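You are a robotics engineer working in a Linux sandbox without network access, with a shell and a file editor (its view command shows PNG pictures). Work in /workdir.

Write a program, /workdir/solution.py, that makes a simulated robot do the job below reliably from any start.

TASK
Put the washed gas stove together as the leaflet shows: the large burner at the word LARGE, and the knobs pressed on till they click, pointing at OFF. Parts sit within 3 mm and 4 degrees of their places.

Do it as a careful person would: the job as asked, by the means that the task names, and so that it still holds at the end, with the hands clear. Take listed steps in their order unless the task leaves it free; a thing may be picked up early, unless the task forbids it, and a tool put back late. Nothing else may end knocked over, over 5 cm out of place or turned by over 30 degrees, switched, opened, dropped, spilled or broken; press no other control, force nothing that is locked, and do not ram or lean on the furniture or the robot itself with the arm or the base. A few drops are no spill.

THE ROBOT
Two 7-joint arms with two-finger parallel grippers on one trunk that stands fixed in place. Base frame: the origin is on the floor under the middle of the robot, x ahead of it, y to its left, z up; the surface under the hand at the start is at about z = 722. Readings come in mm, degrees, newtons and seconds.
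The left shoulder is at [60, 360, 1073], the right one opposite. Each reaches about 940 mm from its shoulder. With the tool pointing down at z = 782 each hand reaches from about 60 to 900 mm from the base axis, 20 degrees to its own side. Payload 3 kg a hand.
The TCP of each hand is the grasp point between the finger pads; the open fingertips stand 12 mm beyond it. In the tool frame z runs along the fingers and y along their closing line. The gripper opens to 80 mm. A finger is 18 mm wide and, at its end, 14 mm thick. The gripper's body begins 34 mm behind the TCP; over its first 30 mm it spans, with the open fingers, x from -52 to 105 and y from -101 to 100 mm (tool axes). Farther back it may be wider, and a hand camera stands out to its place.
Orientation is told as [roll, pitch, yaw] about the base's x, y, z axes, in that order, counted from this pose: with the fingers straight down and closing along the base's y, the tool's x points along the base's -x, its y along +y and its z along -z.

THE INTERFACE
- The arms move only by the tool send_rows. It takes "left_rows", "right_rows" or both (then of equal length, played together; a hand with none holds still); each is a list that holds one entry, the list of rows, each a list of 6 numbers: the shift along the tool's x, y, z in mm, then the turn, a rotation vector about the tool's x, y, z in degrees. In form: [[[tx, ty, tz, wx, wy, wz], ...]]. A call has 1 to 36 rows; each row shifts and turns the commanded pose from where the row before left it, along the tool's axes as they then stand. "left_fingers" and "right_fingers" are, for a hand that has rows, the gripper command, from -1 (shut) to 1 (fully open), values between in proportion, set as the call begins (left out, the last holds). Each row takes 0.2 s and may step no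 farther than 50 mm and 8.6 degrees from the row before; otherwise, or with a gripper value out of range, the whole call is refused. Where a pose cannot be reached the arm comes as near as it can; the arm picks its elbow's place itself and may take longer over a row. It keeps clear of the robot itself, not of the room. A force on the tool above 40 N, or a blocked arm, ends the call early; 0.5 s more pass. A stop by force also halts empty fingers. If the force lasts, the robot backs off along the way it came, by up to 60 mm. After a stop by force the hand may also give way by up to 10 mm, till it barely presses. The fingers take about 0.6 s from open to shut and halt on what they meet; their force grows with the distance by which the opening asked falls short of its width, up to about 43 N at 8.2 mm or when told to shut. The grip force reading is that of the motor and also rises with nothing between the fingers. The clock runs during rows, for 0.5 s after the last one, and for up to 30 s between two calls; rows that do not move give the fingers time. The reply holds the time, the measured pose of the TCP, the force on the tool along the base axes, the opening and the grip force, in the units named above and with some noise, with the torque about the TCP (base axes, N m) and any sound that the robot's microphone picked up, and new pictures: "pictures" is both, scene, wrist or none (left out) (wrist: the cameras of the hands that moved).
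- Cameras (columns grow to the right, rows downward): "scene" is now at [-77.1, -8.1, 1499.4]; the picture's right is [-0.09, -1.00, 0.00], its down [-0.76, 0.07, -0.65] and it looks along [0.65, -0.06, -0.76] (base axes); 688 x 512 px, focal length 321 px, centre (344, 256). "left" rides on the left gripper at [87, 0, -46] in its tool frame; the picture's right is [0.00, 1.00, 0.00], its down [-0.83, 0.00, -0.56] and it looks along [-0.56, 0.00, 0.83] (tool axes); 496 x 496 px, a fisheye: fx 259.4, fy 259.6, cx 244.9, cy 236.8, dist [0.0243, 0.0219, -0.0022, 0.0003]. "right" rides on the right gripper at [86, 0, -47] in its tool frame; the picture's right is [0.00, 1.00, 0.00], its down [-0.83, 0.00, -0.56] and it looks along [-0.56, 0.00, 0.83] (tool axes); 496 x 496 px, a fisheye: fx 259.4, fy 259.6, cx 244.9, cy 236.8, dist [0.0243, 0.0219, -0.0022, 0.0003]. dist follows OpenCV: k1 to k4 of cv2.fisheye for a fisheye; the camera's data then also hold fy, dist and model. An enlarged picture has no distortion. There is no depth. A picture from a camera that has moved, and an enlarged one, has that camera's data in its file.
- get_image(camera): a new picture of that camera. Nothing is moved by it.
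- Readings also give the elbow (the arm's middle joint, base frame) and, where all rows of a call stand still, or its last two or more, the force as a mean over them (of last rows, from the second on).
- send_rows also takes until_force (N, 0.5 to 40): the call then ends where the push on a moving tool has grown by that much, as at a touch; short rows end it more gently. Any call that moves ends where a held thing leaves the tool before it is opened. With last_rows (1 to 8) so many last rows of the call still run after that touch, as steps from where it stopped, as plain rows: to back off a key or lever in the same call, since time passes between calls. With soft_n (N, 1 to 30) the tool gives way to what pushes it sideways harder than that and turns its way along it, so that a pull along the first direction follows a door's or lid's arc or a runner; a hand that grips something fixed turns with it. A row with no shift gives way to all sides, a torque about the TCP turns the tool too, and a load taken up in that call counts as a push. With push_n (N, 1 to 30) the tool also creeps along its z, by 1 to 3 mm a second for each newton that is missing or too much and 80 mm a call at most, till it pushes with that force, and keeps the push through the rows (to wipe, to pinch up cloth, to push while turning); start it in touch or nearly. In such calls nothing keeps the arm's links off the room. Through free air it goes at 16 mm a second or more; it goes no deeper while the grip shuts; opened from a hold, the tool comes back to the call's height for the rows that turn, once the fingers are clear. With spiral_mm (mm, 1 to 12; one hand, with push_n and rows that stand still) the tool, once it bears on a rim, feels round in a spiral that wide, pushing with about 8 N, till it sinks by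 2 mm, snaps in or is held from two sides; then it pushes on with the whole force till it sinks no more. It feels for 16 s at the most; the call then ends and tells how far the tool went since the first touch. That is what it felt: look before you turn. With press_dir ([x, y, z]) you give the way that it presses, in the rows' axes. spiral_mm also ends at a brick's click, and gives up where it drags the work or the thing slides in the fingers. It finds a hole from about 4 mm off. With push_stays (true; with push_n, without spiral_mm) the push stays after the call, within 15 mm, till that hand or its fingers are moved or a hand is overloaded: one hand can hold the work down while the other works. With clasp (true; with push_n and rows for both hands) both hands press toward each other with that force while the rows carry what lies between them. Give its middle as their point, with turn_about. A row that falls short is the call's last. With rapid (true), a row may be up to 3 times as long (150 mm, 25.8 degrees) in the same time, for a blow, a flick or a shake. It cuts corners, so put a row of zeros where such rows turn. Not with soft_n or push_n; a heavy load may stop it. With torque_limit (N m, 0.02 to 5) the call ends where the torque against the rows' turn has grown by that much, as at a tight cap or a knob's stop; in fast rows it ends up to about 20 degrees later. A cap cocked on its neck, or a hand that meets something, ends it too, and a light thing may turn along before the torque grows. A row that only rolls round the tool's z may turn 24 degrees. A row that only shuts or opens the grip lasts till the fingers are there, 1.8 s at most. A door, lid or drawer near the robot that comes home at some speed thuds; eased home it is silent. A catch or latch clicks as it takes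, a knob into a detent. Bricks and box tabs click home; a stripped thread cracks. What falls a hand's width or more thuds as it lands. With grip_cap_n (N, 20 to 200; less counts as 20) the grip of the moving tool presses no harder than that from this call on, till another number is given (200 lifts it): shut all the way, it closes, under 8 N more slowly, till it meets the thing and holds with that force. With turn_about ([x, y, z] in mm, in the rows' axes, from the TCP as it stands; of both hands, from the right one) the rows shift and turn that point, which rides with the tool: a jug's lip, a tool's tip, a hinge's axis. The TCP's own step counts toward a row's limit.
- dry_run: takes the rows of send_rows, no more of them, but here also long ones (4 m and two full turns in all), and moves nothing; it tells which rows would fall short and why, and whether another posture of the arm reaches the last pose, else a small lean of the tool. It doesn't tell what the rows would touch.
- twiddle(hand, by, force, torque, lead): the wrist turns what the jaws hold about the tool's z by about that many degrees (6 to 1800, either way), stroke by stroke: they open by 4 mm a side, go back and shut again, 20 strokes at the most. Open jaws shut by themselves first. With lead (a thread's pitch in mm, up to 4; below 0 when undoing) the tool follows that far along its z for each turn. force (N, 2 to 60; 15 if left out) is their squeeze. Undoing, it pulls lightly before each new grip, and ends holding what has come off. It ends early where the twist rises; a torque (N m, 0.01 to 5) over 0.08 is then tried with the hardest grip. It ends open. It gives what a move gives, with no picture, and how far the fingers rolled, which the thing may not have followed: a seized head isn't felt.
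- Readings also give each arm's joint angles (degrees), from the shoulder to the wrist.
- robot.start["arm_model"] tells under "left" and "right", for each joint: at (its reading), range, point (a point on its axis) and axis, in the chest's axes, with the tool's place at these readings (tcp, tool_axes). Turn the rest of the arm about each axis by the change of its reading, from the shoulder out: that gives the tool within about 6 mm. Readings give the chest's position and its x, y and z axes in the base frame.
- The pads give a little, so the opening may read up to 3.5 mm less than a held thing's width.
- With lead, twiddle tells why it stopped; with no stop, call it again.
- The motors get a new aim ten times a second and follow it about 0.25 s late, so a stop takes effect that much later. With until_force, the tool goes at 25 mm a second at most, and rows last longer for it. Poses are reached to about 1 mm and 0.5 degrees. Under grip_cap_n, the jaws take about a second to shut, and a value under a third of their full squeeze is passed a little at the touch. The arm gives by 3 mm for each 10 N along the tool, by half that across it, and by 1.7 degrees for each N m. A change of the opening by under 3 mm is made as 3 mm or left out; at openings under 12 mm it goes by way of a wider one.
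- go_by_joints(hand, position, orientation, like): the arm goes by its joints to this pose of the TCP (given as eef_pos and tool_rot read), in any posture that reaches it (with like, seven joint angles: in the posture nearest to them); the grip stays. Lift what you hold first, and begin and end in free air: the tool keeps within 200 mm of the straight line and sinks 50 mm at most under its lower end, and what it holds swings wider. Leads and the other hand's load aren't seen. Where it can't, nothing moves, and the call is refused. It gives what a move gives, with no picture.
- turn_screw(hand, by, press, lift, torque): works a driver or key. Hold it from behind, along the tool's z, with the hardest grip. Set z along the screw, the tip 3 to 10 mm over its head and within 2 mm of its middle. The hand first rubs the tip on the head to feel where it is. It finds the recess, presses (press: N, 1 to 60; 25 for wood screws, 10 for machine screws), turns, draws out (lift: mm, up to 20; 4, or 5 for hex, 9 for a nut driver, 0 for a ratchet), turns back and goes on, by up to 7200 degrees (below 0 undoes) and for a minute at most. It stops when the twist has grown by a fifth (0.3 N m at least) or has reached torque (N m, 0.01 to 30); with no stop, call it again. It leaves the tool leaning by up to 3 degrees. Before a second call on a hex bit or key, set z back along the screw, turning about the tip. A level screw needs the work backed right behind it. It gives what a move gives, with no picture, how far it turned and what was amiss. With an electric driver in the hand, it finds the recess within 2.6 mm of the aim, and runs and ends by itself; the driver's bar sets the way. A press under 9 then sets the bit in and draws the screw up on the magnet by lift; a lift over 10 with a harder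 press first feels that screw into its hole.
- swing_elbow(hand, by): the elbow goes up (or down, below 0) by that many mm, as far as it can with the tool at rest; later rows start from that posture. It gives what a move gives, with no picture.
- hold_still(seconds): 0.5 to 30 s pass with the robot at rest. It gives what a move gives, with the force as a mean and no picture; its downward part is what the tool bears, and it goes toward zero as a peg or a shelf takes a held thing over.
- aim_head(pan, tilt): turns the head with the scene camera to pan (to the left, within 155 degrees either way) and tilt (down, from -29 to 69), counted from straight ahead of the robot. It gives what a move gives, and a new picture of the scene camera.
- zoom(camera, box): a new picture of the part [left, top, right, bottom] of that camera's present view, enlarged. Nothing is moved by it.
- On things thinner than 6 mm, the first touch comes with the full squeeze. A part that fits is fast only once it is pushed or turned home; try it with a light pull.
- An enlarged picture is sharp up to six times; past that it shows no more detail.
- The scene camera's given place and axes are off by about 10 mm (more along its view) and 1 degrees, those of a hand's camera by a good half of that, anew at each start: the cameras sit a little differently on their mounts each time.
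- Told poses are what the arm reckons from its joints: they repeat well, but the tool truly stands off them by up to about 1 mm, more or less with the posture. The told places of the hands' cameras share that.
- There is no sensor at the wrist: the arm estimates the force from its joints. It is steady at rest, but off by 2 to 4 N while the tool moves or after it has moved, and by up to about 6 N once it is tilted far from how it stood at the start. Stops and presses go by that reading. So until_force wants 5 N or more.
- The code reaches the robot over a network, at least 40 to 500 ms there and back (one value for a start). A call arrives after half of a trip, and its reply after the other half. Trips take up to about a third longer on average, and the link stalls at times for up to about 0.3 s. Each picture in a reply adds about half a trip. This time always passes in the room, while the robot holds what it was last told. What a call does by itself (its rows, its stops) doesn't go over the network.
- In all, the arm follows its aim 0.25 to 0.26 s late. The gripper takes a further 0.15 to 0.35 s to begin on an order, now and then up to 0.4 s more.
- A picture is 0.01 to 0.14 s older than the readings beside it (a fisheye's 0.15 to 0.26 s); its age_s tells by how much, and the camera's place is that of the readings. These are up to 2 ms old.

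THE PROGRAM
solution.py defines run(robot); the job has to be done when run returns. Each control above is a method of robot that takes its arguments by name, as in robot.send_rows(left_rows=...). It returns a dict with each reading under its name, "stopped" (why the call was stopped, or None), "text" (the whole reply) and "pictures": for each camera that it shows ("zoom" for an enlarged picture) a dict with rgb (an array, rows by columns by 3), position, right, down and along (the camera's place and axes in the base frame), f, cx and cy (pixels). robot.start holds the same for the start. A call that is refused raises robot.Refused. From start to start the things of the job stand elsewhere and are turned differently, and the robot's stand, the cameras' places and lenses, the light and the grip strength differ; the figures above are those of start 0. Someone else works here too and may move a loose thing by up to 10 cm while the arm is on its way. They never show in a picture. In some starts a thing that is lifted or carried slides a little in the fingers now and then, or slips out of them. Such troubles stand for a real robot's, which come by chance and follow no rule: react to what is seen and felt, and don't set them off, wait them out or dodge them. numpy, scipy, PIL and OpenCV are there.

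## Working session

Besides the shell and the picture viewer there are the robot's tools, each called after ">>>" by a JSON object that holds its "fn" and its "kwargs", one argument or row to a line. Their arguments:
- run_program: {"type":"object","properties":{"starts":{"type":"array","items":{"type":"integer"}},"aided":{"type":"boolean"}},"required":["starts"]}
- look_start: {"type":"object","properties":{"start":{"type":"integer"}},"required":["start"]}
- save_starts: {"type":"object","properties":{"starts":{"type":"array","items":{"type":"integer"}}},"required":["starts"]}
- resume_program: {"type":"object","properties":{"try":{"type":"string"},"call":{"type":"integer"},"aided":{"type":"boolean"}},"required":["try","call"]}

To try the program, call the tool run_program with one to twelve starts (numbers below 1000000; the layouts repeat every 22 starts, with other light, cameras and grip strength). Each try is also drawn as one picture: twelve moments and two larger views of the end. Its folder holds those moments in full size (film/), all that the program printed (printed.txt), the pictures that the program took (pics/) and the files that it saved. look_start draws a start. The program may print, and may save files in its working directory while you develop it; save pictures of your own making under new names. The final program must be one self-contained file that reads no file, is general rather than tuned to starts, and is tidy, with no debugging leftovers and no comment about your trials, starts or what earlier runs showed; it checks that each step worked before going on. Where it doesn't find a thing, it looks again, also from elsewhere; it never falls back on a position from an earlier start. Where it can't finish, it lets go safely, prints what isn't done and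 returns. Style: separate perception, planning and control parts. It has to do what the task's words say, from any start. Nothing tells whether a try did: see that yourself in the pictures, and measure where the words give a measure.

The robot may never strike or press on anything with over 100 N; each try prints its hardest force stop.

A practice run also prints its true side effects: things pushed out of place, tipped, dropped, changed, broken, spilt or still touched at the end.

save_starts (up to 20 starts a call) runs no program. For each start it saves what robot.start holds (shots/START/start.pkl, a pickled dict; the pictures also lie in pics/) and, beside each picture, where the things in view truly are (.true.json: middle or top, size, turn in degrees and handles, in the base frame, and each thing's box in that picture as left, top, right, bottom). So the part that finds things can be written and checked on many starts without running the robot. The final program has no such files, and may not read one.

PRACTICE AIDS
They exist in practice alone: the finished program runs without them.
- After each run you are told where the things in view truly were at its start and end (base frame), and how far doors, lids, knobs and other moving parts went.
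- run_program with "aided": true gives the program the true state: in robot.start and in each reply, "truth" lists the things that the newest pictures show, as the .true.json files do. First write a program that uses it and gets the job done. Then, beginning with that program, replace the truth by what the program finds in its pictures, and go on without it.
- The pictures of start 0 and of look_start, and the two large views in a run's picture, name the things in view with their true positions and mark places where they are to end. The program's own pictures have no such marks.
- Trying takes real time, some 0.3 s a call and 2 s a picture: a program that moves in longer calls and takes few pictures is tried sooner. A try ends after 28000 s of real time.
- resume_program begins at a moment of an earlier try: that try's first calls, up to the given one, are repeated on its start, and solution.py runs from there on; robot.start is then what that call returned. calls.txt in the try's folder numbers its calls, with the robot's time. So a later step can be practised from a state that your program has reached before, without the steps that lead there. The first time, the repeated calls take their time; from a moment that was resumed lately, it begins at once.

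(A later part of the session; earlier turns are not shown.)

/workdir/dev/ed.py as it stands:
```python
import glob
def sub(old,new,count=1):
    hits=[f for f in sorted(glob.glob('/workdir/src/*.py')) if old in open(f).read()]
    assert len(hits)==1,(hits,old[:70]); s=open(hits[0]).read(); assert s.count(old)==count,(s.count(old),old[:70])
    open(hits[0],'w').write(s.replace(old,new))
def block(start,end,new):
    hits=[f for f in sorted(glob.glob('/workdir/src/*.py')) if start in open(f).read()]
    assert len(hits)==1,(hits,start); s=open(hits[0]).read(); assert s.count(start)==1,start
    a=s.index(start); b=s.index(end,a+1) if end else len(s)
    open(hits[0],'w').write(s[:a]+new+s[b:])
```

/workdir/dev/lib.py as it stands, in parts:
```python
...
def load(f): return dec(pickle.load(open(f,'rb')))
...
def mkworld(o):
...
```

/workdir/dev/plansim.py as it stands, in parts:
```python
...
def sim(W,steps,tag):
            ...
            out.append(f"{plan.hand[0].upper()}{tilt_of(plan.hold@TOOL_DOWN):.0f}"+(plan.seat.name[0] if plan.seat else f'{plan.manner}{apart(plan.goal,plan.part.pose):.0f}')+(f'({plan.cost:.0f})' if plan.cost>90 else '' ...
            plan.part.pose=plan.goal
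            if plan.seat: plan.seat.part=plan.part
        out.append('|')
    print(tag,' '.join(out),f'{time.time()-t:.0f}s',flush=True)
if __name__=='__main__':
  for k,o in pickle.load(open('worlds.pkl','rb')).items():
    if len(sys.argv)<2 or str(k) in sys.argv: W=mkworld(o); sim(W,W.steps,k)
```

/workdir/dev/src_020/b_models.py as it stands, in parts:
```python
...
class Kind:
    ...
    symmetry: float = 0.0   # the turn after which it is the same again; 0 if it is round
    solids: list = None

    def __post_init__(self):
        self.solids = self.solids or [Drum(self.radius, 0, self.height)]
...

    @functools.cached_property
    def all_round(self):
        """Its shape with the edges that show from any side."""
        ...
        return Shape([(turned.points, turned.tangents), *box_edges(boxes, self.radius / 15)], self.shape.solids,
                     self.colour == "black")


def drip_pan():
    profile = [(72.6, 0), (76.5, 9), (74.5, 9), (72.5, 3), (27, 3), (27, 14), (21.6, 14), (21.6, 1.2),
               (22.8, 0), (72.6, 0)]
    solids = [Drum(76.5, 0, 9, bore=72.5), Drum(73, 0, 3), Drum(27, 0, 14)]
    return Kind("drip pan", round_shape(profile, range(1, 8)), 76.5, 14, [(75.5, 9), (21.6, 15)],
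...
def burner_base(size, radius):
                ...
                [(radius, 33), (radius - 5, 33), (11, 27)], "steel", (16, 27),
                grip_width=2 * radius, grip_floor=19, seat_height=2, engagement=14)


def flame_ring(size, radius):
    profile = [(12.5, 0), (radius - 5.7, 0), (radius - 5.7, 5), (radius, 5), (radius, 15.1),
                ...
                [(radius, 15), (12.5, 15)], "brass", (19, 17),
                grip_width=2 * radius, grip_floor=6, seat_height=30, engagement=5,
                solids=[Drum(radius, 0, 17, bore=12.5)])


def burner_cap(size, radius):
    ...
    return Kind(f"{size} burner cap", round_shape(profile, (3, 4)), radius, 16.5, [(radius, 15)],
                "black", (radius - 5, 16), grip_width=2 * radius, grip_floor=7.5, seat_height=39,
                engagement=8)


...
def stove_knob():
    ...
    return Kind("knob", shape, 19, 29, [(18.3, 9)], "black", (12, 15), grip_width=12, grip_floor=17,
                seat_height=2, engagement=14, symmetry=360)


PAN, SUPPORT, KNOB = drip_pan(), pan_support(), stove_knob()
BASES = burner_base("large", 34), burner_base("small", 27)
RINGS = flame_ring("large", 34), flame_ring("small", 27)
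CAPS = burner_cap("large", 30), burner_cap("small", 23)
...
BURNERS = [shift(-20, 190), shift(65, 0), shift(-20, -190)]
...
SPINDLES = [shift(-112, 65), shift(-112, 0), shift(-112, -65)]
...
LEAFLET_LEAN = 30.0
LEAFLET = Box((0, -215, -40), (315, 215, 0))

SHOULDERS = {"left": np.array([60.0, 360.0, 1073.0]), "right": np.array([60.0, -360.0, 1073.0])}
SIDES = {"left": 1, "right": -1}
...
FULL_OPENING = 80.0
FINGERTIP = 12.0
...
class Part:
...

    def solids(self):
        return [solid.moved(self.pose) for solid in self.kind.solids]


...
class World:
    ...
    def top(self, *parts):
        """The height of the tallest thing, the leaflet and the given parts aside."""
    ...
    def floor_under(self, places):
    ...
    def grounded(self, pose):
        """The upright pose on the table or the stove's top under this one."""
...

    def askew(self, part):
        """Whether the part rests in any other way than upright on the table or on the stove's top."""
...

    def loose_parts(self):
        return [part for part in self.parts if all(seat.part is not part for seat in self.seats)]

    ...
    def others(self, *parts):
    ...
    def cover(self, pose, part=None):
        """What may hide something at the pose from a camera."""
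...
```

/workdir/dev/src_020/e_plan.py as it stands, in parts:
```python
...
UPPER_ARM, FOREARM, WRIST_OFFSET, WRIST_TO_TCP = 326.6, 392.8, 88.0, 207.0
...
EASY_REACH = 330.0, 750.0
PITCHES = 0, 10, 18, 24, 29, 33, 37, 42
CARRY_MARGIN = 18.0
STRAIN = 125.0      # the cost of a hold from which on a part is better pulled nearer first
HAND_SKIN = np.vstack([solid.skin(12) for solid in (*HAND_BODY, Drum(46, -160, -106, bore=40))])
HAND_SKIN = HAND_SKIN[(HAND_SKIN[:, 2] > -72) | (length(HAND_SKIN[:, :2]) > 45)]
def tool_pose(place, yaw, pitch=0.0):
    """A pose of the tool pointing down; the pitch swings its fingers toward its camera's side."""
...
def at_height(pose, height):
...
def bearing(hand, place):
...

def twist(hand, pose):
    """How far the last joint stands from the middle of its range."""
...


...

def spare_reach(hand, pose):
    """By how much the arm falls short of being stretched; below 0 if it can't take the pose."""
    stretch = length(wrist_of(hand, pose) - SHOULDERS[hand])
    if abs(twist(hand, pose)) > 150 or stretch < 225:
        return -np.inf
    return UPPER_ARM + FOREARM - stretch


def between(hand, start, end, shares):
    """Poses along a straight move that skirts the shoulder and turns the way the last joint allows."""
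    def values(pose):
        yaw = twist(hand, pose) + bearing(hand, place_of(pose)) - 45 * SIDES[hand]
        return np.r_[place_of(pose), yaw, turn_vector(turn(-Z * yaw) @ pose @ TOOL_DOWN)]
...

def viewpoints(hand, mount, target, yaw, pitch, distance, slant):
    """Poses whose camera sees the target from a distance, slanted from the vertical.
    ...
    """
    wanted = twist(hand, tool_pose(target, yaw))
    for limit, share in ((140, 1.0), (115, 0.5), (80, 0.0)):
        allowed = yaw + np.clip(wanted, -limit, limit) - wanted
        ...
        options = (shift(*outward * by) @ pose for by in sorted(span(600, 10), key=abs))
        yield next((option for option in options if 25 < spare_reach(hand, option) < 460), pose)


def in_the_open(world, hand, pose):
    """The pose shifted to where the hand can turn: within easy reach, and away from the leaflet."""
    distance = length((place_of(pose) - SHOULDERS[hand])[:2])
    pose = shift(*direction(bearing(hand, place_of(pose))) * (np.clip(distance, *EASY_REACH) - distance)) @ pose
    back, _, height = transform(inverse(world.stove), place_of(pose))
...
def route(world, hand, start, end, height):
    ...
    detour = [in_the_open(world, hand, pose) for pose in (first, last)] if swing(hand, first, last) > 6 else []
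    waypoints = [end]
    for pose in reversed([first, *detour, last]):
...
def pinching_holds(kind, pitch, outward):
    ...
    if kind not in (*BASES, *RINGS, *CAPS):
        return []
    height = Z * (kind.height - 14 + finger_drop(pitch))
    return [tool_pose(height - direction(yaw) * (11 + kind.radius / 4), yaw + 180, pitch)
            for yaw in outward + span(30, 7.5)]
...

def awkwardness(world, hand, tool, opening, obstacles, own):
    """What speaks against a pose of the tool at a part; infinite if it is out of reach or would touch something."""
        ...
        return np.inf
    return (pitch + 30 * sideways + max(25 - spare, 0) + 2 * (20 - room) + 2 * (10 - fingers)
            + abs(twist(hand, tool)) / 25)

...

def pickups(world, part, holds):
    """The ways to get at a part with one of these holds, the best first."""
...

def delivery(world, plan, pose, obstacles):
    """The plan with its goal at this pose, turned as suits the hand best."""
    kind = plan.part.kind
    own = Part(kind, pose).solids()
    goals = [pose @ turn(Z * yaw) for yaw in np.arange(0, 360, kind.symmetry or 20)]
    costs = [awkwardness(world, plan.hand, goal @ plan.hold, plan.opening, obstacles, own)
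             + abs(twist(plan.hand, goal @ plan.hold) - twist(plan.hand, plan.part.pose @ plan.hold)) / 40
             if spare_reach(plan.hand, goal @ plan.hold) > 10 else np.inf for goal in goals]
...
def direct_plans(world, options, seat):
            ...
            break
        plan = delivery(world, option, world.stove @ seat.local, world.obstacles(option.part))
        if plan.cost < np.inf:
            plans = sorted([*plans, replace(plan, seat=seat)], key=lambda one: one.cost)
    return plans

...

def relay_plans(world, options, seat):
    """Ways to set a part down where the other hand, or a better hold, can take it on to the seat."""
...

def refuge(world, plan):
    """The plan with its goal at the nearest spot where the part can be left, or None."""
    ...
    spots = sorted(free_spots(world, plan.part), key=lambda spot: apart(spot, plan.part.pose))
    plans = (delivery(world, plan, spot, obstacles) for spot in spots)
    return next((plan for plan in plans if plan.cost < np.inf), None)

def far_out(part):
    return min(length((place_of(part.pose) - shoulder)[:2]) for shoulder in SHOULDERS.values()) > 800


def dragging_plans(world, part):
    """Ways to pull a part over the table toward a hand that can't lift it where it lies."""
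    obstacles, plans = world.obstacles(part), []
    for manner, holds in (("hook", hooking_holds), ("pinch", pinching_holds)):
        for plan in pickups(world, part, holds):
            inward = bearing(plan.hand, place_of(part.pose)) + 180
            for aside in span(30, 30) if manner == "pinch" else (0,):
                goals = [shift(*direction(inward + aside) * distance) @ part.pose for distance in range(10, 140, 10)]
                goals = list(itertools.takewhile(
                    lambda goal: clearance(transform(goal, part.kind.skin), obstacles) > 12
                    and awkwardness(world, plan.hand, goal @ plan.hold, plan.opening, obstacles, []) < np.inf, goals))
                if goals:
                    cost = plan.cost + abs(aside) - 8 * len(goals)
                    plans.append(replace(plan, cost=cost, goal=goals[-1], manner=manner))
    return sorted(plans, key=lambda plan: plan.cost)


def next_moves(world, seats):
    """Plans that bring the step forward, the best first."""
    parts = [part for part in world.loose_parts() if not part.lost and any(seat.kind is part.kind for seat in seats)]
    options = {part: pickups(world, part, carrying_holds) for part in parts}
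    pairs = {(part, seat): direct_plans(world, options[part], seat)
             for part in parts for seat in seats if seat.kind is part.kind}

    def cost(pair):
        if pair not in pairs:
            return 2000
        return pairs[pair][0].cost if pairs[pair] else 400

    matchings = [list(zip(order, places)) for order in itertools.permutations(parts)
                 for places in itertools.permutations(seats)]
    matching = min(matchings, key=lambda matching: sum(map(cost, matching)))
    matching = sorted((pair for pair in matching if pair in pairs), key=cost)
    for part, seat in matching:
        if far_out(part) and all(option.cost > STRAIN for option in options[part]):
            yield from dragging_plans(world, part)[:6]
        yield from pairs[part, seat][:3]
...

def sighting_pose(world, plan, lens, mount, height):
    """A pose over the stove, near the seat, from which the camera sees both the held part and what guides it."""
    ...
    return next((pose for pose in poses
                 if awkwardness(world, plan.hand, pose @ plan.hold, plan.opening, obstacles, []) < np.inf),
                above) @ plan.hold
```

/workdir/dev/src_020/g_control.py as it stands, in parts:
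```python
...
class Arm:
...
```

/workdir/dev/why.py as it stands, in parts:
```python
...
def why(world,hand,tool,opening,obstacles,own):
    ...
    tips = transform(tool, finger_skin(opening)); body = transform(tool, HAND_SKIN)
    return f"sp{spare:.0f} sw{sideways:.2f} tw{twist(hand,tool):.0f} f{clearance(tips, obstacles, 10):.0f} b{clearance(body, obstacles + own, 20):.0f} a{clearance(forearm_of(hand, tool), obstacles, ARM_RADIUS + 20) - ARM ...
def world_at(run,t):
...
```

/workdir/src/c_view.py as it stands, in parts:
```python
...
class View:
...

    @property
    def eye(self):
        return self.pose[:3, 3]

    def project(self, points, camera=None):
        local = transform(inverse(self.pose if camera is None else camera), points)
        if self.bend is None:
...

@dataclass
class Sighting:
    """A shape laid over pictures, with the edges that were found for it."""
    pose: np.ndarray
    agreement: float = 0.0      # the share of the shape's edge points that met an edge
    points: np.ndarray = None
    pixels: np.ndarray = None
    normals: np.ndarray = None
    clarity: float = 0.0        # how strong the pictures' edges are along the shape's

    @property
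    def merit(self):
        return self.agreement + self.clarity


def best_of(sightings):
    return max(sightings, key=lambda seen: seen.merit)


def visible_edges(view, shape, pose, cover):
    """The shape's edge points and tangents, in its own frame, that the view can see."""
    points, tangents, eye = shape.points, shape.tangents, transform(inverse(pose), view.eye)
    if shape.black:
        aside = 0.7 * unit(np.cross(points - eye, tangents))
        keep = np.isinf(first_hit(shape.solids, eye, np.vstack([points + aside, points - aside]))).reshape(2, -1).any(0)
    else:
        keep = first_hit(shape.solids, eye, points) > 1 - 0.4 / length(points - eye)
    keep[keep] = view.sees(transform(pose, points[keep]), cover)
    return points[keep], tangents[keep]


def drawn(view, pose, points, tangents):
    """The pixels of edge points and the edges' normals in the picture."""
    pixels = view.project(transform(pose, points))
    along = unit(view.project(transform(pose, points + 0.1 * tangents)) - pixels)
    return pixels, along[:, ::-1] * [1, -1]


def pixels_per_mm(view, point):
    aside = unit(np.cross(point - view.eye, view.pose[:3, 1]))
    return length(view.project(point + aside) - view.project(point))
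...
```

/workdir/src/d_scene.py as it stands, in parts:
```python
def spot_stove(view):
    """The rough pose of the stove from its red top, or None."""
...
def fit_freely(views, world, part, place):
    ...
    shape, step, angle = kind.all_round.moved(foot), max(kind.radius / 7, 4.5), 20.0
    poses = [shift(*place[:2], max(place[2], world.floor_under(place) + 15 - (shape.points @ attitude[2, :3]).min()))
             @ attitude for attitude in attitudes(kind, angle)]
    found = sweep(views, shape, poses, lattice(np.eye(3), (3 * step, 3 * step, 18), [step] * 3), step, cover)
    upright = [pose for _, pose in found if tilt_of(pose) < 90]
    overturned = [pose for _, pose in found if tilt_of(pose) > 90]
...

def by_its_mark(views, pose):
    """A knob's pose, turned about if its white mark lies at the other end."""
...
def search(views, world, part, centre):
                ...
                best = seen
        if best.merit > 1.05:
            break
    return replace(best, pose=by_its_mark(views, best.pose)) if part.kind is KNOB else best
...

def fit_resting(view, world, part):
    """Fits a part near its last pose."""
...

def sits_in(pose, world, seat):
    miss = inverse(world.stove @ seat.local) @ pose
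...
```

```bash
cd /workdir/dev && python - <<'E'
import pickle
s=pickle.load(open('/workdir/shots/0/start.pkl','rb'))
print(s['arm_model']['left']['range'], s['arm_model']['right']['range'])
from lib import *
import re
def bend(hand,pose):
    reach=wrist_of(hand,pose)-SHOULDERS[hand]; st=length(reach)
    a=np.degrees(np.arccos(np.clip((st**2+FOREARM**2-UPPER_ARM**2)/(2*st*FOREARM),-1,1)))
    return np.degrees(np.arccos(unit(reach)@pose[:3,2]))-a,st
R=[]
for f in glob.glob('/workdir/runs/02[01]*/trace.txt'):
    h=None
    for l in open(f):
        if 'PLAN' in l: h=l.split()[2]
        if '   at [' in l:
            n=[float(x) for x in re.findall(r'-?\d+\.\d*',l[7:])]
            p=shift(*n[:3]); p[:3,:3]=Rotation.from_euler('xyz',n[3:6],degrees=True).as_matrix(); R.append((*bend(h,p@TOOL_DOWN),*n[10:17]))
R=np.array(R); print(R[np.argsort(R[:,7])][::6].round())
E
```

```text
[[-164.0, 164.0], [-99.0, 99.0], [-164.0, 164.0], [6.0, 174.0], [-164.0, 164.0], [-33.0, 179.0], [-209.0, 119.0]] [[-164.0, 164.0], [-99.0, 99.0], [-164.0, 164.0], [6.0, 174.0], [-164.0, 164.0], [-33.0, 179.0], [-209.0, 119.0]]
[[  27.  275.   13.    2.   16.  163.   -3.   15.   40.]
 [  30.  276.   14.   -1.   16.  163.   -0.   18.   38.]
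 [  30.  324.   83.    9.  -36.  154.   18.   19. -152.]
 [  32.  383.   52.   16.   -5.  143.    4.   20. -136.]
 [  33.  383.   53.   16.   -6.  143.    5.   21. -137.]
 [  33.  368.   47.   14.   -9.  146.    8.   21.   21.]
 [  33.  384.   52.   16.   -6.  143.    5.   21. -137.]
 [  33.  370.   79.   14.  -27.  145.   16.   22. -144.]
 [  35.  378.   13.   15.   25.  144.  -15.   23. -122.]
 [  35.  379.   31.   14.    8.  144.   -6.   23. -129.]
 [  36.  365.   51.   10.  -17.  147.    8.   24.  -66.]
 [  37.  423.   22.   20.   21.  135.  -18.   26. -114.]
 [  37.  423.   22.   20.   22.  135.  -18.   26. -114.]
 [  39.  428.   32.   20.   12.  134.   -9.   27. -121.]
 [  29.  337.  -71.  -27.  121.  147.   54.   29.    3.]
 [  41.  479.   60.   28.  -13.  124.   12.   30.   36.]
 [  31.  336.  -66.  -27.  116.  148.   53.   31.    4.]
 [  38.  431.    4.   30.   45.  131.  -40.   33.   83.]
 [  46.  526.   62.   34.  -12.  113.   12.   35.   40.]
 [  43.  485.   15.   35.   41.  120.  -37.   37.   83.]
 [  51.  573.   42.   40.   14.  101.  -15.   40. -118.]
 [  55.  564.    5.   39.   33.  102.  -28.   47.    8.]
 [  42.  527.   16.   47.   49.  108.  -61.   49.  -78.]]
```

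```bash
cd /workdir/dev && cat > p11.py <<'E'
from ed import *
# models
sub('''                     self.colour == "black")

''','''                     self.colour == "black")

    def depth(self, pose):
        """How far its lowest point lies under its frame."""
        return -(self.all_round.points @ pose[2, :3]).min()

''')
sub('''    solids: list = None

    def __post''','''    waist: float = None     # height at which it is widest, if the fingers can span it there
    solids: list = None

    def __post''')
sub("seat_height=2, engagement=14)\n\n\ndef flame","seat_height=2, engagement=14, waist=27)\n\n\ndef flame")
sub("seat_height=30, engagement=5,","seat_height=30, engagement=5, waist=10,")
sub('''grip_floor=7.5, seat_height=39,
                engagement=8)''','''grip_floor=8.5, seat_height=39,
                engagement=8, waist=11.5)''')
sub("engagement=14, symmetry=360)","engagement=14, symmetry=360, waist=5)")
sub("LEAFLET = Box((0, -215, -40)","LEAFLET = Box((0, -215, -140)")
sub('''    def solids(self):
        return [solid.moved(self.pose)''','''    @property
    def toppled(self):
        return tilt_of(self.pose) > 35

    def solids(self):
        return [solid.moved(self.pose)''')
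block('    def askew(','    def loose_parts(','''    def lowered(self, kind, pose):
        """The pose at the height at which a part touches the table or the stove's top."""
        return shift(z=self.floor_under(place_of(pose)) + kind.depth(pose) - pose[2, 3]) @ pose

    def askew(self, part):
        """Whether the part rests in any other way than upright on the bare table or stove top."""
        return (tilt_of(part.pose) > 2.5 or abs(part.pose[2, 3] - self.floor_under(place_of(part.pose))) > 2.5
                or any(apart(part.pose, self.stove @ fitting) < 10 for fitting in BURNERS + SPINDLES))

''')
# perception
sub('''    poses = [shift(*place[:2], max(place[2], world.floor_under(place) + 15 - (shape.points @ attitude[2, :3]).min()))
             @ attitude for attitude in attitudes(kind, angle)]
''','''    poses = [world.lowered(kind, shift(*place) @ attitude @ foot) @ inverse(foot) for attitude in attitudes(kind, angle)]
    poses = [shift(z=max(place[2] - pose[2, 3], 15)) @ pose for pose in poses]
''')
block('    upright = [pose for _, pose in found if','def by_its_mark','''    by_tilt = {}
    for _, pose in found:
        by_tilt.setdefault(round(tilt_of(pose)), pose)
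    for pose in [by_tilt.pop(0), *by_tilt.values()][:7]:
        freedom = np.array([tilt_of(pose) > 1, tilt_of(pose) > 1, kind.symmetry > 0], float)
        for share in (0.5, 0.25, 0.12):
            poses = [pose @ turn(angle * share * change) for change in lattice(np.diag([1, 1, 1.5]), freedom, [1] * 3)]
            offsets = step * share * lattice(np.eye(3), (2, 2, 3), [1] * 3)
            score, pose = sweep(views, shape, poses, offsets, step * share, cover)[0]
        seen = refine(views, shape, pose, (5, 5, 5, *5 * freedom), cover)
        yield replace(seen, pose=seen.pose @ foot, clarity=score - 0.06 * freedom[0] - 0.06 * (tilt_of(pose) > 90))


''')
sub("if best.merit > 1.05:\n            break","if best.merit > SURE_FIND:\n            break")
sub('''def spot_stove(view):''','''SURE_FIND = 1.3     # the merit from which on a search needn't go on


def spot_stove(view):''')
block('def fit_resting(','def sits_in(','''def fit_resting(view, world, part, scope=4):
    """Fits a part near its last pose."""
    shape = part.kind.all_round if part.toppled else part.kind.shape
    slack = (3, 3, 1, 2, 2, 5 * bool(part.kind.symmetry))
    return locate([view], shape, [part.pose], scope, slack, world.cover(part.pose, part))


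''')
# planning
sub("PITCHES = 0, 10, 18, 24, 29, 33, 37, 42\n","PITCHES = 0, 10, 18, 24, 29, 33, 37, 42, -10, -18, -24\nTIPPING_PITCHES = 0, 18, 26, 33, 42, 50, 58, -18, -26, -33, -40\n")
block('def spare_reach(','def between(','''def spare_reach(hand, pose):
    """By how much the arm falls short of being stretched; below 0 if it can't take the pose."""
    reach = wrist_of(hand, pose) - SHOULDERS[hand]
    stretch = length(reach)
    cosines = unit(reach) @ pose[:3, 2], (stretch ** 2 + FOREARM ** 2 - UPPER_ARM ** 2) / (2 * stretch * FOREARM)
    to_tool, to_forearm = np.degrees(np.arccos(np.clip(cosines, -1, 1)))
    if abs(twist(hand, pose)) > 150 or to_forearm - to_tool > 12 or stretch < 225:
        return -np.inf
    return UPPER_ARM + FOREARM - stretch


''')
sub("def viewpoints(hand, mount, target, yaw, pitch, distance, slant):","def viewpoints(hand, mount, obstacles, target, yaw, pitch, distance, slant):")
sub('''        yield next((option for option in options if 25 < spare_reach(hand, option) < 460), pose)
''','''        yield from itertools.islice((option for option in options if 25 < spare_reach(hand, option) < 460
                                     and clearance(transform(option, skin), obstacles) > 25), 1)
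''')
sub('''    wanted = twist(hand, tool_pose(target, yaw))
''','''    wanted, skin = twist(hand, tool_pose(target, yaw)), np.vstack([HAND_SKIN, finger_skin(FULL_OPENING)])
''')
block('def in_the_open(','    waypoints = [end]','''def depth_behind(world, pose):
    """How far a pose lies behind the room in which the hand can turn without touching the leaflet."""
    back, _, height = transform(inverse(world.stove), place_of(pose))
    return max(back - 210, 0) if height < 220 else 0


def in_the_open(world, hand, pose):
    """The pose shifted to where the hand can turn: away from the leaflet, and within easy reach."""
    pose = shift(*-depth_behind(world, pose) * world.stove[:3, 0]) @ pose
    distance = length((place_of(pose) - SHOULDERS[hand])[:2])
    return shift(*direction(bearing(hand, place_of(pose))) * (np.clip(distance, *EASY_REACH) - distance)) @ pose


def route(world, hand, start, end, height):
    """Waypoints from start to end that keep the tool at least at this height while it travels."""
    first, last = ends = [at_height(pose, max(pose[2, 3], height)) for pose in (start, end)]
    beside_leaflet = apart(first, last) > 30 and max(depth_behind(world, pose) for pose in ends) > 100
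    detour = [in_the_open(world, hand, pose) for pose in ends] if beside_leaflet or swing(hand, *ends) > 6 else []
''')
block('''@dataclass
class Plan:''','@functools.cache\ndef finger_skin','''@dataclass
class Plan:
    """How one hand takes a part to its seat, or to a place from which it can get there."""
    hand: str
    part: Part
    manner: str                 # "carry", "tip" it up, drag it by a "hook" or a "pinch", or "rake" with it
    hold: np.ndarray            # the tool's pose in the part's frame
    cost: float = 0.0
    goal: np.ndarray = None
    seat: Seat = None
    catch: Part = None          # what is raked
    pull: np.ndarray = None     # the stroke of the rake from its goal on

    @property
    def width(self):
        return 2 * self.part.kind.radius if self.manner == "tip" else self.part.kind.grip_width

    @property
    def opening(self):
        """The opening of the fingers as they come down."""
        return FULL_OPENING if self.manner == "hook" else min(self.width + 18, FULL_OPENING)


def cheapest_first(plans):
    return sorted((plan for plan in plans if plan.cost < np.inf), key=lambda plan: plan.cost)


def finger_drop(pitch):
    """How far the lowest corner of the fingers lies under the TCP."""
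    return direction(abs(pitch))[:2] @ (FINGERTIP, 9)


def carrying_holds(part, pitch, outward):
    kind = part.kind
    height = Z * (kind.grip_floor + finger_drop(pitch))
    if kind is SUPPORT:
        return [tool_pose(direction(prong) * 48 + height, prong + flip, pitch)
                for prong in range(0, 360, 90) for flip in (0, 180)]
    return [tool_pose(height, yaw, pitch) for yaw in ((0, 180) if kind is KNOB else outward + np.arange(0, 360, 15))]


def pinching_holds(part, pitch, outward):
    """Holds on the near side of a small round part that lies too far out."""
    kind = part.kind
    if kind not in (*BASES, *RINGS, *CAPS):
        return []
    height = Z * (kind.height - 14 + finger_drop(pitch))
    return [tool_pose(height - direction(yaw) * (11 + kind.radius / 4), yaw + 180 * (pitch > 0), pitch)
            for yaw in outward + span(30, 7.5)]


def hooking_holds(part, pitch, outward):
    """Holds with one finger of the open hand inside the near rim of a part that lies too far out."""
    kind = part.kind
    if kind not in (PAN, SUPPORT, *RINGS):
        return []
    radius, height = (2, 10) if kind in RINGS else (kind.radius - 17, 4.5)
    tips = [Z * (height + finger_drop(pitch)) - direction(outward + aside) * radius for aside in span(15, 15)]
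    return [tool_pose(tip, outward + 180 * (pitch > 0), pitch) @ shift(y=side * (FULL_OPENING / 2 + 7))
            for tip in tips for side in (-1, 1)]


def tipping_holds(part, pitch, outward):
    """Holds across the waist of a toppled part, with the tool leaning by the pitch to any side."""
    if part.kind.waist is None or pitch < 0:
        return
    up = part.pose[2, :3]
    for way in outward + yaw_of(part.pose) + np.arange(0, 360 if pitch else 1, 20):
        back = transform(turn(Z * way) @ turn(Y * pitch), Z) @ part.pose[:3, :3]
        for flip in (0, 180):
            hold = tool_pose(Z * part.kind.waist, heading(back), np.degrees(np.arccos(np.clip(back[2], -1, 1))))
            hold = hold @ level_pose(-7 * Z, flip)
            lowest = (transform(hold, finger_skin(FULL_OPENING)) @ up).min() + part.kind.depth(part.pose)
            if lowest > -7:
                yield shift(*up * max(2 - lowest, 0)) @ hold


HOLDS = {"carry": carrying_holds, "pinch": pinching_holds, "hook": hooking_holds, "tip": tipping_holds}


''')
sub('''    return (pitch + 30 * sideways + max(25 - spare, 0) + 2 * (20 - room) + 2 * (10 - fingers)
            + abs(twist(hand, tool)) / 25)''','''    flat_sight = max(-tool[2, 0], 0)
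    return (pitch + 30 * sideways + 100 * flat_sight + max(25 - spare, 0) + 2 * (20 - room) + 2 * (10 - fingers)
            + abs(twist(hand, tool)) / 25)''')
block('def pickups(','def delivery(','''def pickups(world, part, manner="carry"):
    """The ways to get at a part in this manner, the best first."""
    obstacles, own, plans = world.obstacles(part), part.solids(), []
    if manner == "hook":
        obstacles, own = obstacles + own, []
    for hand, pitch in itertools.product(SIDES, PITCHES):
        holds = HOLDS[manner](part, pitch, bearing(hand, place_of(part.pose)) - yaw_of(part.pose))
        options = [Plan(hand, part, manner, hold, distrust(part, hold)) for hold in holds]
        for plan in options:
            plan.cost += awkwardness(world, hand, part.pose @ plan.hold, plan.opening, obstacles, own)
        plans += cheapest_first(options)[:None if part.kind.symmetry or part.toppled else 2]
    return cheapest_first(plans)


''')
sub('''    goals = [pose @ turn(Z * yaw) for yaw in np.arange(0, 360, kind.symmetry or 20)]
    costs = [awkwardness(world, plan.hand, goal @ plan.hold, plan.opening, obstacles, own)
''','''    goals = [level_pose(place, yaw) @ shift(*-place) @ pose for yaw in np.arange(0, 360, step)]
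    costs = [awkwardness(world, plan.hand, goal @ plan.hold, plan.opening, obstacles)
''')
sub('''    kind = plan.part.kind
    own = Part(kind, pose).solids()
''','''    place, step = place_of(pose), plan.seat and plan.seat.kind.symmetry or 20
''')
sub("def awkwardness(world, hand, tool, opening, obstacles, own):","def awkwardness(world, hand, tool, opening, obstacles, own=()):")
sub("clearance(body, obstacles + own, 20)","clearance(body, [*obstacles, *own], 20)")
sub('''        plan = delivery(world, option, world.stove @ seat.local, world.obstacles(option.part))
        if plan.cost < np.inf:
            plans = sorted([*plans, replace(plan, seat=seat)], key=lambda one: one.cost)
''','''        plan = delivery(world, replace(option, seat=seat), world.stove @ seat.local, obstacles)
        plans = cheapest_first([*plans, plan])
''')
sub('''        return []
    plans = []
    for option in options:''','''        return []
    obstacles, plans = world.obstacles(options[0].part), []
    for option in options:''')
block('def relay_plans(','def refuge(','''def distance_from(hand, pose):
    return length((place_of(pose) - SHOULDERS[hand])[:2])


def nearest_hand(pose):
    return min(SIDES, key=lambda hand: distance_from(hand, pose))


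def handy_spots(world, part, hands):
    """Free spots that lie some way apart, first those that the hands reach best."""
    def stretch(spot):
        return max(abs(distance_from(hand, spot) - 530) for hand in hands)

    spots = []
    for spot in sorted(free_spots(world, part), key=stretch):
        if len(spots) < 20 and all(apart(spot, other) > 50 for other in spots):
            spots.append(spot)
    return spots


def relay_plans(world, options, target, onward):
    """Ways to set a part down where the other hand, or a better hold, has onward plans to take it to the target."""
    if not options:
        return
    part = options[0].part
    ahead = replace(world, parts=world.others(part))
    for spot in handy_spots(world, part, (options[0].hand, nearest_hand(target))):
        for plan in cheapest_first(delivery(world, option, spot, ahead.obstacles()) for option in options[:12])[:2]:
            if onward(ahead, pickups(ahead, Part(part.kind, plan.goal))):
                yield plan


def tipping_plans(world, part):
    """Ways to set a toppled part down on its edge, as near to upright as the hand can turn it."""
    obstacles, turns = world.obstacles(part), []
    for plan, pitch in itertools.product(pickups(world, part, "tip"), TIPPING_PITCHES):
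        attitude = tool_pose(np.zeros(3), 0, pitch) @ inverse(plan.hold)
        attitude[:3, 3] = 0
        turns.append(replace(plan, cost=plan.cost + 10 * max(tilt_of(attitude), 12) + abs(pitch), goal=attitude))
    spots = {hand: handy_spots(world, part, [hand])[:8] for hand in SIDES}
    for plan in cheapest_first(turns)[:60]:
        poses = [world.lowered(part.kind, spot @ plan.goal) for spot in spots[plan.hand]]
        yield from cheapest_first(delivery(world, plan, pose, obstacles) for pose in poses)[:1]


''')
sub('''    plans = (delivery(world, plan, spot, obstacles) for spot in spots)''','''    plans = (delivery(world, replace(plan, seat=None), spot, obstacles) for spot in spots)''')
block('def far_out(','def sighting_pose(','''def far_out(part):
    return distance_from(nearest_hand(part.pose), part.pose) > 800


def free_run(world, plan, start, way, obstacles):
    """How far the plan's hand can slide its part that way from a pose."""
    room = min(clearance(transform(start, plan.part.kind.skin), obstacles) - 1, 12)
    for distance in range(0, 150, 10):
        pose = shift(*way * (distance + 10)) @ start
        if (clearance(transform(pose, plan.part.kind.skin), obstacles) < room
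                or awkwardness(world, plan.hand, pose @ plan.hold, plan.opening, obstacles) == np.inf):
            break
    return distance


def dragging_plans(world, part):
    """Ways to pull a part over the table toward a hand that can't lift it where it lies."""
    obstacles, plans = world.obstacles(part), []
    for plan in pickups(world, part, "hook") + pickups(world, part, "pinch"):
        for aside in span(60, 30) if plan.manner == "pinch" else (0,):
            way = -direction(bearing(plan.hand, place_of(part.pose)) + aside)
            distance = free_run(world, plan, part.pose, way, obstacles)
            goal = shift(*way * distance) @ part.pose
            gain = distance_from(plan.hand, part.pose) - distance_from(plan.hand, goal)
            if gain > 8:
                plans.append(replace(plan, cost=plan.cost + abs(aside) / 2 - gain, goal=goal))
    return cheapest_first(plans)


def raking_plans(world, options, catch):
    """Ways to lower a pan support's ring round a part beyond the fingers' reach, and pull it in."""
    if not options:
        return []
    hand, plans = nearest_hand(catch.pose), []
    obstacles, outward = world.obstacles(options[0].part, catch), bearing(hand, place_of(catch.pose))
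    play = SUPPORT.solids[0].bore - catch.kind.radius
    middle = world.grounded(catch.pose @ shift(z=catch.kind.waist))
    for offset in -direction(outward + span(75, 25)) * (play - 6):
        pose = shift(*place_of(middle) + offset + 2 * Z)
        room = clearance(transform(pose, SUPPORT.skin), obstacles, 15)
        holds = [plan for plan in options if plan.hand == hand and room > 6]
        for plan in cheapest_first(delivery(world, plan, pose, obstacles) for plan in holds)[:2]:
            for way in -direction(outward + span(90, 15)):
                pull = way * free_run(world, plan, plan.goal, way, obstacles)
                gain = distance_from(hand, middle) - distance_from(hand, shift(*pull - way * (play + 12)) @ pose)
                if gain > 10 and length(pull) > 40:
                    cost = plan.cost - gain - 4 * room
                    plans.append(replace(plan, manner="rake", cost=cost, catch=catch, pull=pull))
    return cheapest_first(plans)


def fetching_plans(world, catch):
    """Ways to rake a part in, or to bring a rake within reach for that."""
    rakes = [pickups(world, part) for part in world.loose_parts() if part.kind is SUPPORT and not part.lost]
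    onward = functools.partial(raking_plans, catch=catch)
    yield from cheapest_first(plan for options in rakes for plan in onward(world, options))[:8]
    for options in rakes:
        yield from itertools.islice(relay_plans(world, options, catch.pose, onward), 3)


def moves_toward(world, part, seat):
    """Plans that take a part to its seat or make that easier, the best first."""
    options, onward = pickups(world, part), functools.partial(direct_plans, seat=seat)
    if part.toppled:
        yield from itertools.islice(tipping_plans(world, part), 8)
    elif far_out(part) and all(plan.cost > STRAIN for plan in options):
        yield from dragging_plans(world, part)[:6]
    yield from onward(world, options)[:3]
    yield from itertools.islice(relay_plans(world, options, world.stove @ seat.local, onward), 4)


def matching(world, seats):
    """Pairs of a loose part and a seat that are the least trouble in all, the easiest first."""
    parts = [part for part in world.loose_parts() if not part.lost and any(seat.kind is part.kind for seat in seats)]
    options = {part: pickups(world, part) for part in parts}
    costs = {(part, seat): min([400, *(plan.cost for plan in direct_plans(world, options[part], seat))])
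             for part in parts for seat in seats if seat.kind is part.kind}
    choices = [list(zip(order, places)) for order in itertools.permutations(parts)
               for places in itertools.permutations(seats)]
    best = min(choices, key=lambda pairs: sum(costs.get(pair, 2000) for pair in pairs))
    return sorted((pair for pair in best if pair in costs), key=costs.get)


def next_moves(world, seats):
    """Plans that bring the step forward, the best first."""
    pairs = matching(world, seats)

    def can_wait(pair):
        """A part can't if it has fallen, or if the others will bar the way to it once they are in place."""
        part, seat = pair
        placed = {other: Part(other.kind, world.stove @ place.local) for other, place in pairs if other is not part}
        later = replace(world, parts=[placed.get(other, other) for other in world.parts])
        return not world.askew(part) and (not far_out(part) or any(moves_toward(later, part, seat)))

    for part, seat in sorted(pairs, key=can_wait):
        yield from moves_toward(world, part, seat)
    for part, _ in pairs:
        if far_out(part) and part.kind.waist:
            yield from fetching_plans(world, part)


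''')
sub("pose @ plan.hold, plan.opening, obstacles, []) < np.inf","pose @ plan.hold, plan.opening, obstacles) < np.inf")
sub('''    distance = length((place_of(pose) - SHOULDERS[hand])[:2])
''','''    distance = distance_from(hand, pose)
''')
block('def distance_from(','def handy_spots(','')
sub('''def twist(hand, pose):''','''def distance_from(hand, pose):
    return length((place_of(pose) - SHOULDERS[hand])[:2])


def nearest_hand(pose):
    return min(SIDES, key=lambda hand: distance_from(hand, pose))


def twist(hand, pose):''')
E
python p11.py && python - <<'E'
s=open('/workdir/dev/plansim.py').read()
s=s.replace("            plan.part.pose=plan.goal\n","""            plan.part.pose=plan.goal
            if plan.catch:
                plan.catch.pose=W.grounded(shift(*plan.pull-unit(plan.pull)*48)@plan.goal); out.append(f'pull{length(plan.pull):.0f}>{distance_from(plan.hand,plan.catch.pose):.0f}'); plan.part.pose=refuge(W,plan).goal
""")
open('/workdir/dev/plansim.py','w').write(s)
E
export OMP_NUM_THREADS=1; python plansim.py 0 1 2 3 4 5 6 7 8 9 & python plansim.py 10 11 13 14 15 17 18 19 20; wait
```

```text
0 L0r L0l L0m | L0l L0r L10m | R0r R0l R37m(127) | L0r L0m L0l | R0r R0m R0l | R0m R0l R0r | 15s
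10 L0r L0l L0m | L0m L0r L0l | L0l R0r R0m | L0r L0m L0l | R0r R0m L0l | R0m R0r L0l | 15s
11 L0m L0r L10l | L0m L10r L18l | R0r R0m R0l | L0m L0l L0r | R0r R0m R0l | R0m R0r R0l | 18s
1 L0l R0r L10m | L0l L10m R10r | R10r R18l R29m(99) | L0l L10m L0carry481 R0r | R0m R0l R29r(99) | R0m R0r R0l | 20s
2 L0r L0m L0l | L0l L0r L0m | L0l L0r L29pinch60 L10m | L0r L0l L0m | R0m L0l R0r | R0l R0r R0m | 16s
13 L0m L0l L10r | L0l L0m L0r | L0m L0l L24r | L0r L0m L0l | L0m R0r L0l | L0l R0r R0m | 18s
3 L0l L0m L24r | R0m L10r L10l | R0r R0l R0m | L0r L0m L0l | R0r R0m R0l | R0m R0r R0l | 18s
14 L0l L0r L33hook60 L24m | R33pinch70 R24m L29l L37pinch80 L18r | R0m R0r R10l | L0m L0l L10r | R0r R0m R0l | R0l R0r R0m | 19s
4 L0m L0l L42r(164) | L10l L10r R24m | R0m R0r R0l | L0m L0l L10r | L0m R0r R0l | R0r R0l R18m | 21s
15 L0l L0m L33hook130 L10r | L10l L29pinch140 L18m FAIL | R0r R10m R18l | L0l L0m L10r | R0r R0m R0l | R0l R0m R0r | 35s
5 L0r L0l L18m | L0l L0r L0m | R0m R0r R0l | L0m L0l L0r | R0r R0l R10m | R0l R0r R0m | 17s
6 L0r L0l L33m(112) | L0l L0r L0m | R0r R0m R0l | L0m L0l L0r | R0r R0m R0l | R0r R0l R0m | 16s
17 L0l L0r L0m | L0l L0r L0m | R0m L0l R0r | L0r L0l L24m | R0r R0m R42hook130 R0l | R0m R0l R0r | 18s
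7 L0m L0l L24r | L0l L0m L0r | R0r L10l R18m | L0m L0r L0l | R0r R0m R18l(126) | R0l R0m R0r | 17s
18 L0r L0m L10l | L0l L0m L0r | R0r R0m R0l | L0l L0r L0m | R0r R0m R0l | R0l R0m R0r | 18s
8 L0r L0m R0l | L0r L0l R0m | R0r R0m R0l | L0r L0m L24l | R0r R0m R0l | R0r R0m R0l | 19s
19 L0m L0l L24r | R0r R0m L10l | R0m R0r R0l | L0m L0l L0r | R0r R0m R0l | R0l R0r R0m | 19s
20 L0l L0m L10r | L0l L0m L0r | R0m L10l R18r | L0m L0r L0l | R0r R0m R10l | R0m R0l R0r | 18s
9 L0l L0m L0r | L0l R10r L10m | R0m R0l R18r | L0l L0m L10r | R0r R0m R10l | R0r R0l R0m | 20s
```

```bash
cd /workdir/dev && cat > r1.py <<'E'
from plansim import *
from top import draw
from why import why
W=mkworld(pickle.load(open('worlds.pkl','rb'))[15]); L=W.leaflet; W.leaflet=LEAFLET.moved(L.pose@shift(-157.5,0,L.half[2]))
sim(W,W.steps[:2],15)
catch=next(p for p in W.loose_parts() if p.kind in BASES)
im=draw(W); P=lambda p:(int((750-p[1])*.6),int((1200-p[0])*.6))
R=[p for p in W.loose_parts() if p.kind is SUPPORT]
for s in free_spots(W,R[0]): cv2.circle(im,P(place_of(s)),2,(0,0,255),-1)
cv2.polylines(im,[np.array([P(p[0]) for p in W.extent])],True,(0,200,200)); cv2.imwrite('v.png',im)
O=pickups(W,R[0]); ahead=replace(W,parts=W.others(R[0]))
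for spot in handy_spots(W,R[0],('left','right'))[:4]:
    D=cheapest_first(delivery(W,o,spot,ahead.obstacles()) for o in O)
    print(place_of(spot),distance_from('left',spot),distance_from('right',spot),len(D),len(cheapest_first(delivery(W,o,spot,ahead.obstacles()) for o in O[:12])))
    o2=pickups(ahead,Part(SUPPORT,D[0].goal if D else spot)); print([round(tilt_of(o.hold@TOOL_DOWN)) for o in o2 if o.hand=='left'],len(raking_plans(ahead,o2,catch)))
ob=W.obstacles(R[0],catch); out=bearing('left',place_of(catch.pose))
for a in span(75,25):
    pose=shift(*place_of(catch.pose)-direction(out+a)*30.4+2*Z); print(a,round(clearance(transform(pose,SUPPORT.skin),ob),1),[why(W,'left',pose@turn(Z*(out+180))@carrying_holds(R[0],q,0)[0],23,ob,[]) for q in (29,37,42)])
E
python r1.py
```

```text
15 L0l L0m L33hook130 L10r | L10l L29pinch140 L18m FAIL | 24s
[504.7  290.1  719.42] 450.1597080927314 787.6505621211916 63 12
[0, 0, 0, 0, 0, 0, 0, 10, 10, 10, 10, 10, 10, 10, 18, 18, 18, 24, 18, 10, 24, 18, 10, 18, 10, 10, 10, 29, 24, 10, 10, 18, 33, 24, 24, 29, 37, 29, 42, 33, 29, 33, 18, 18, 18, 33, 37, 24, 37, 37, 42, 18, 24, 42, 18, 18, 24, 42, 18] 0
[564.49 285.11 719.42] 510.0204204025051 818.9488725154328 42 9
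[0, 0, 0, 0, 0, 0, 0, 0, 10, 10, 10, 10, 10, 10, 10, 10, 18, 18, 10, 18, 18, 18, 18, 10, 18, 10, 10, 24, 10, 10, 24, 10, 24, 18, 24, 24, 24, 29, 29, 29, 29, 33, 18, 29, 29, 33, 33, 37, 33, 37, 18, 33, 42, 24, 18, 37, 42, 18, 37, 18, 18, 24, 18, 42, 42, 24] 0
[624.28 280.11 719.42] 569.9104277559421 853.3235632389193 23 3
[0, 0, 0, 0, 0, 10, 10, 10, 10, 0, 18, 10, 18, 18, 18, 10, 24, 10, 10, 10, 24, 10, 29, 24, 24, 10, 18, 29, 33, 29, 29, 10, 33, 33, 33, 18, 37, 24, 37, 18, 42, 37, 37, 42, 18, 29, 24, 18, 24, 18, 42, 42] 0
[539.59 347.4  719.42] 479.75691706056176 854.6459966130273 30 3
[0, 0, 0, 0, 0, 0, 10, 10, 10, 10, 10, 10, 18, 18, 18, 18, 18, 24, 10, 10, 24, 18, 10, 10, 10, 29, 10, 29, 24, 24, 24, 24, 33, 33, 29, 29, 29, 37, 29, 33, 33, 33, 42, 18, 33, 37, 37, 37, 18, 42, 42, 37, 18, 37, 42, 18, 24, 18, 24, 18, 42, 42, 24] 0
-75 17.3 ['sp-20 sw0.02 tw-137 f10 b20 a20', 'sp-9 sw0.02 tw-137 f10 b20 a20', 'sp-5 sw0.02 tw-137 f10 b20 a20']
-50 13.4 ['sp-9 sw0.01 tw-137 f10 b20 a20', 'sp2 sw0.02 tw-137 f10 b20 a20', 'sp6 sw0.02 tw-137 f10 b20 a20']
-25 4.5 ['sp-1 sw0.01 tw-136 f10 b20 a20', 'sp10 sw0.01 tw-136 f10 b20 a20', 'sp14 sw0.01 tw-136 f10 b20 a20']
0 -6.4 ['sp2 sw0.00 tw-135 f10 b20 a20', 'sp13 sw0.00 tw-135 f10 b20 a20', 'sp17 sw0.00 tw-135 f10 b20 a20']
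25 -16.8 ['sp-1 sw0.01 tw-134 f10 b20 a20', 'sp10 sw0.01 tw-134 f10 b20 a20', 'sp14 sw0.01 tw-134 f10 b20 a16']
50 -24.4 ['sp-9 sw0.01 tw-133 f10 b20 a20', 'sp2 sw0.02 tw-133 f10 b20 a20', 'sp6 sw0.02 tw-133 f10 b20 a14']
75 -32.5 ['sp-20 sw0.02 tw-133 f10 b20 a20', 'sp-9 sw0.02 tw-133 f10 b20 a20', 'sp-5 sw0.02 tw-133 f10 b20 a16']
```

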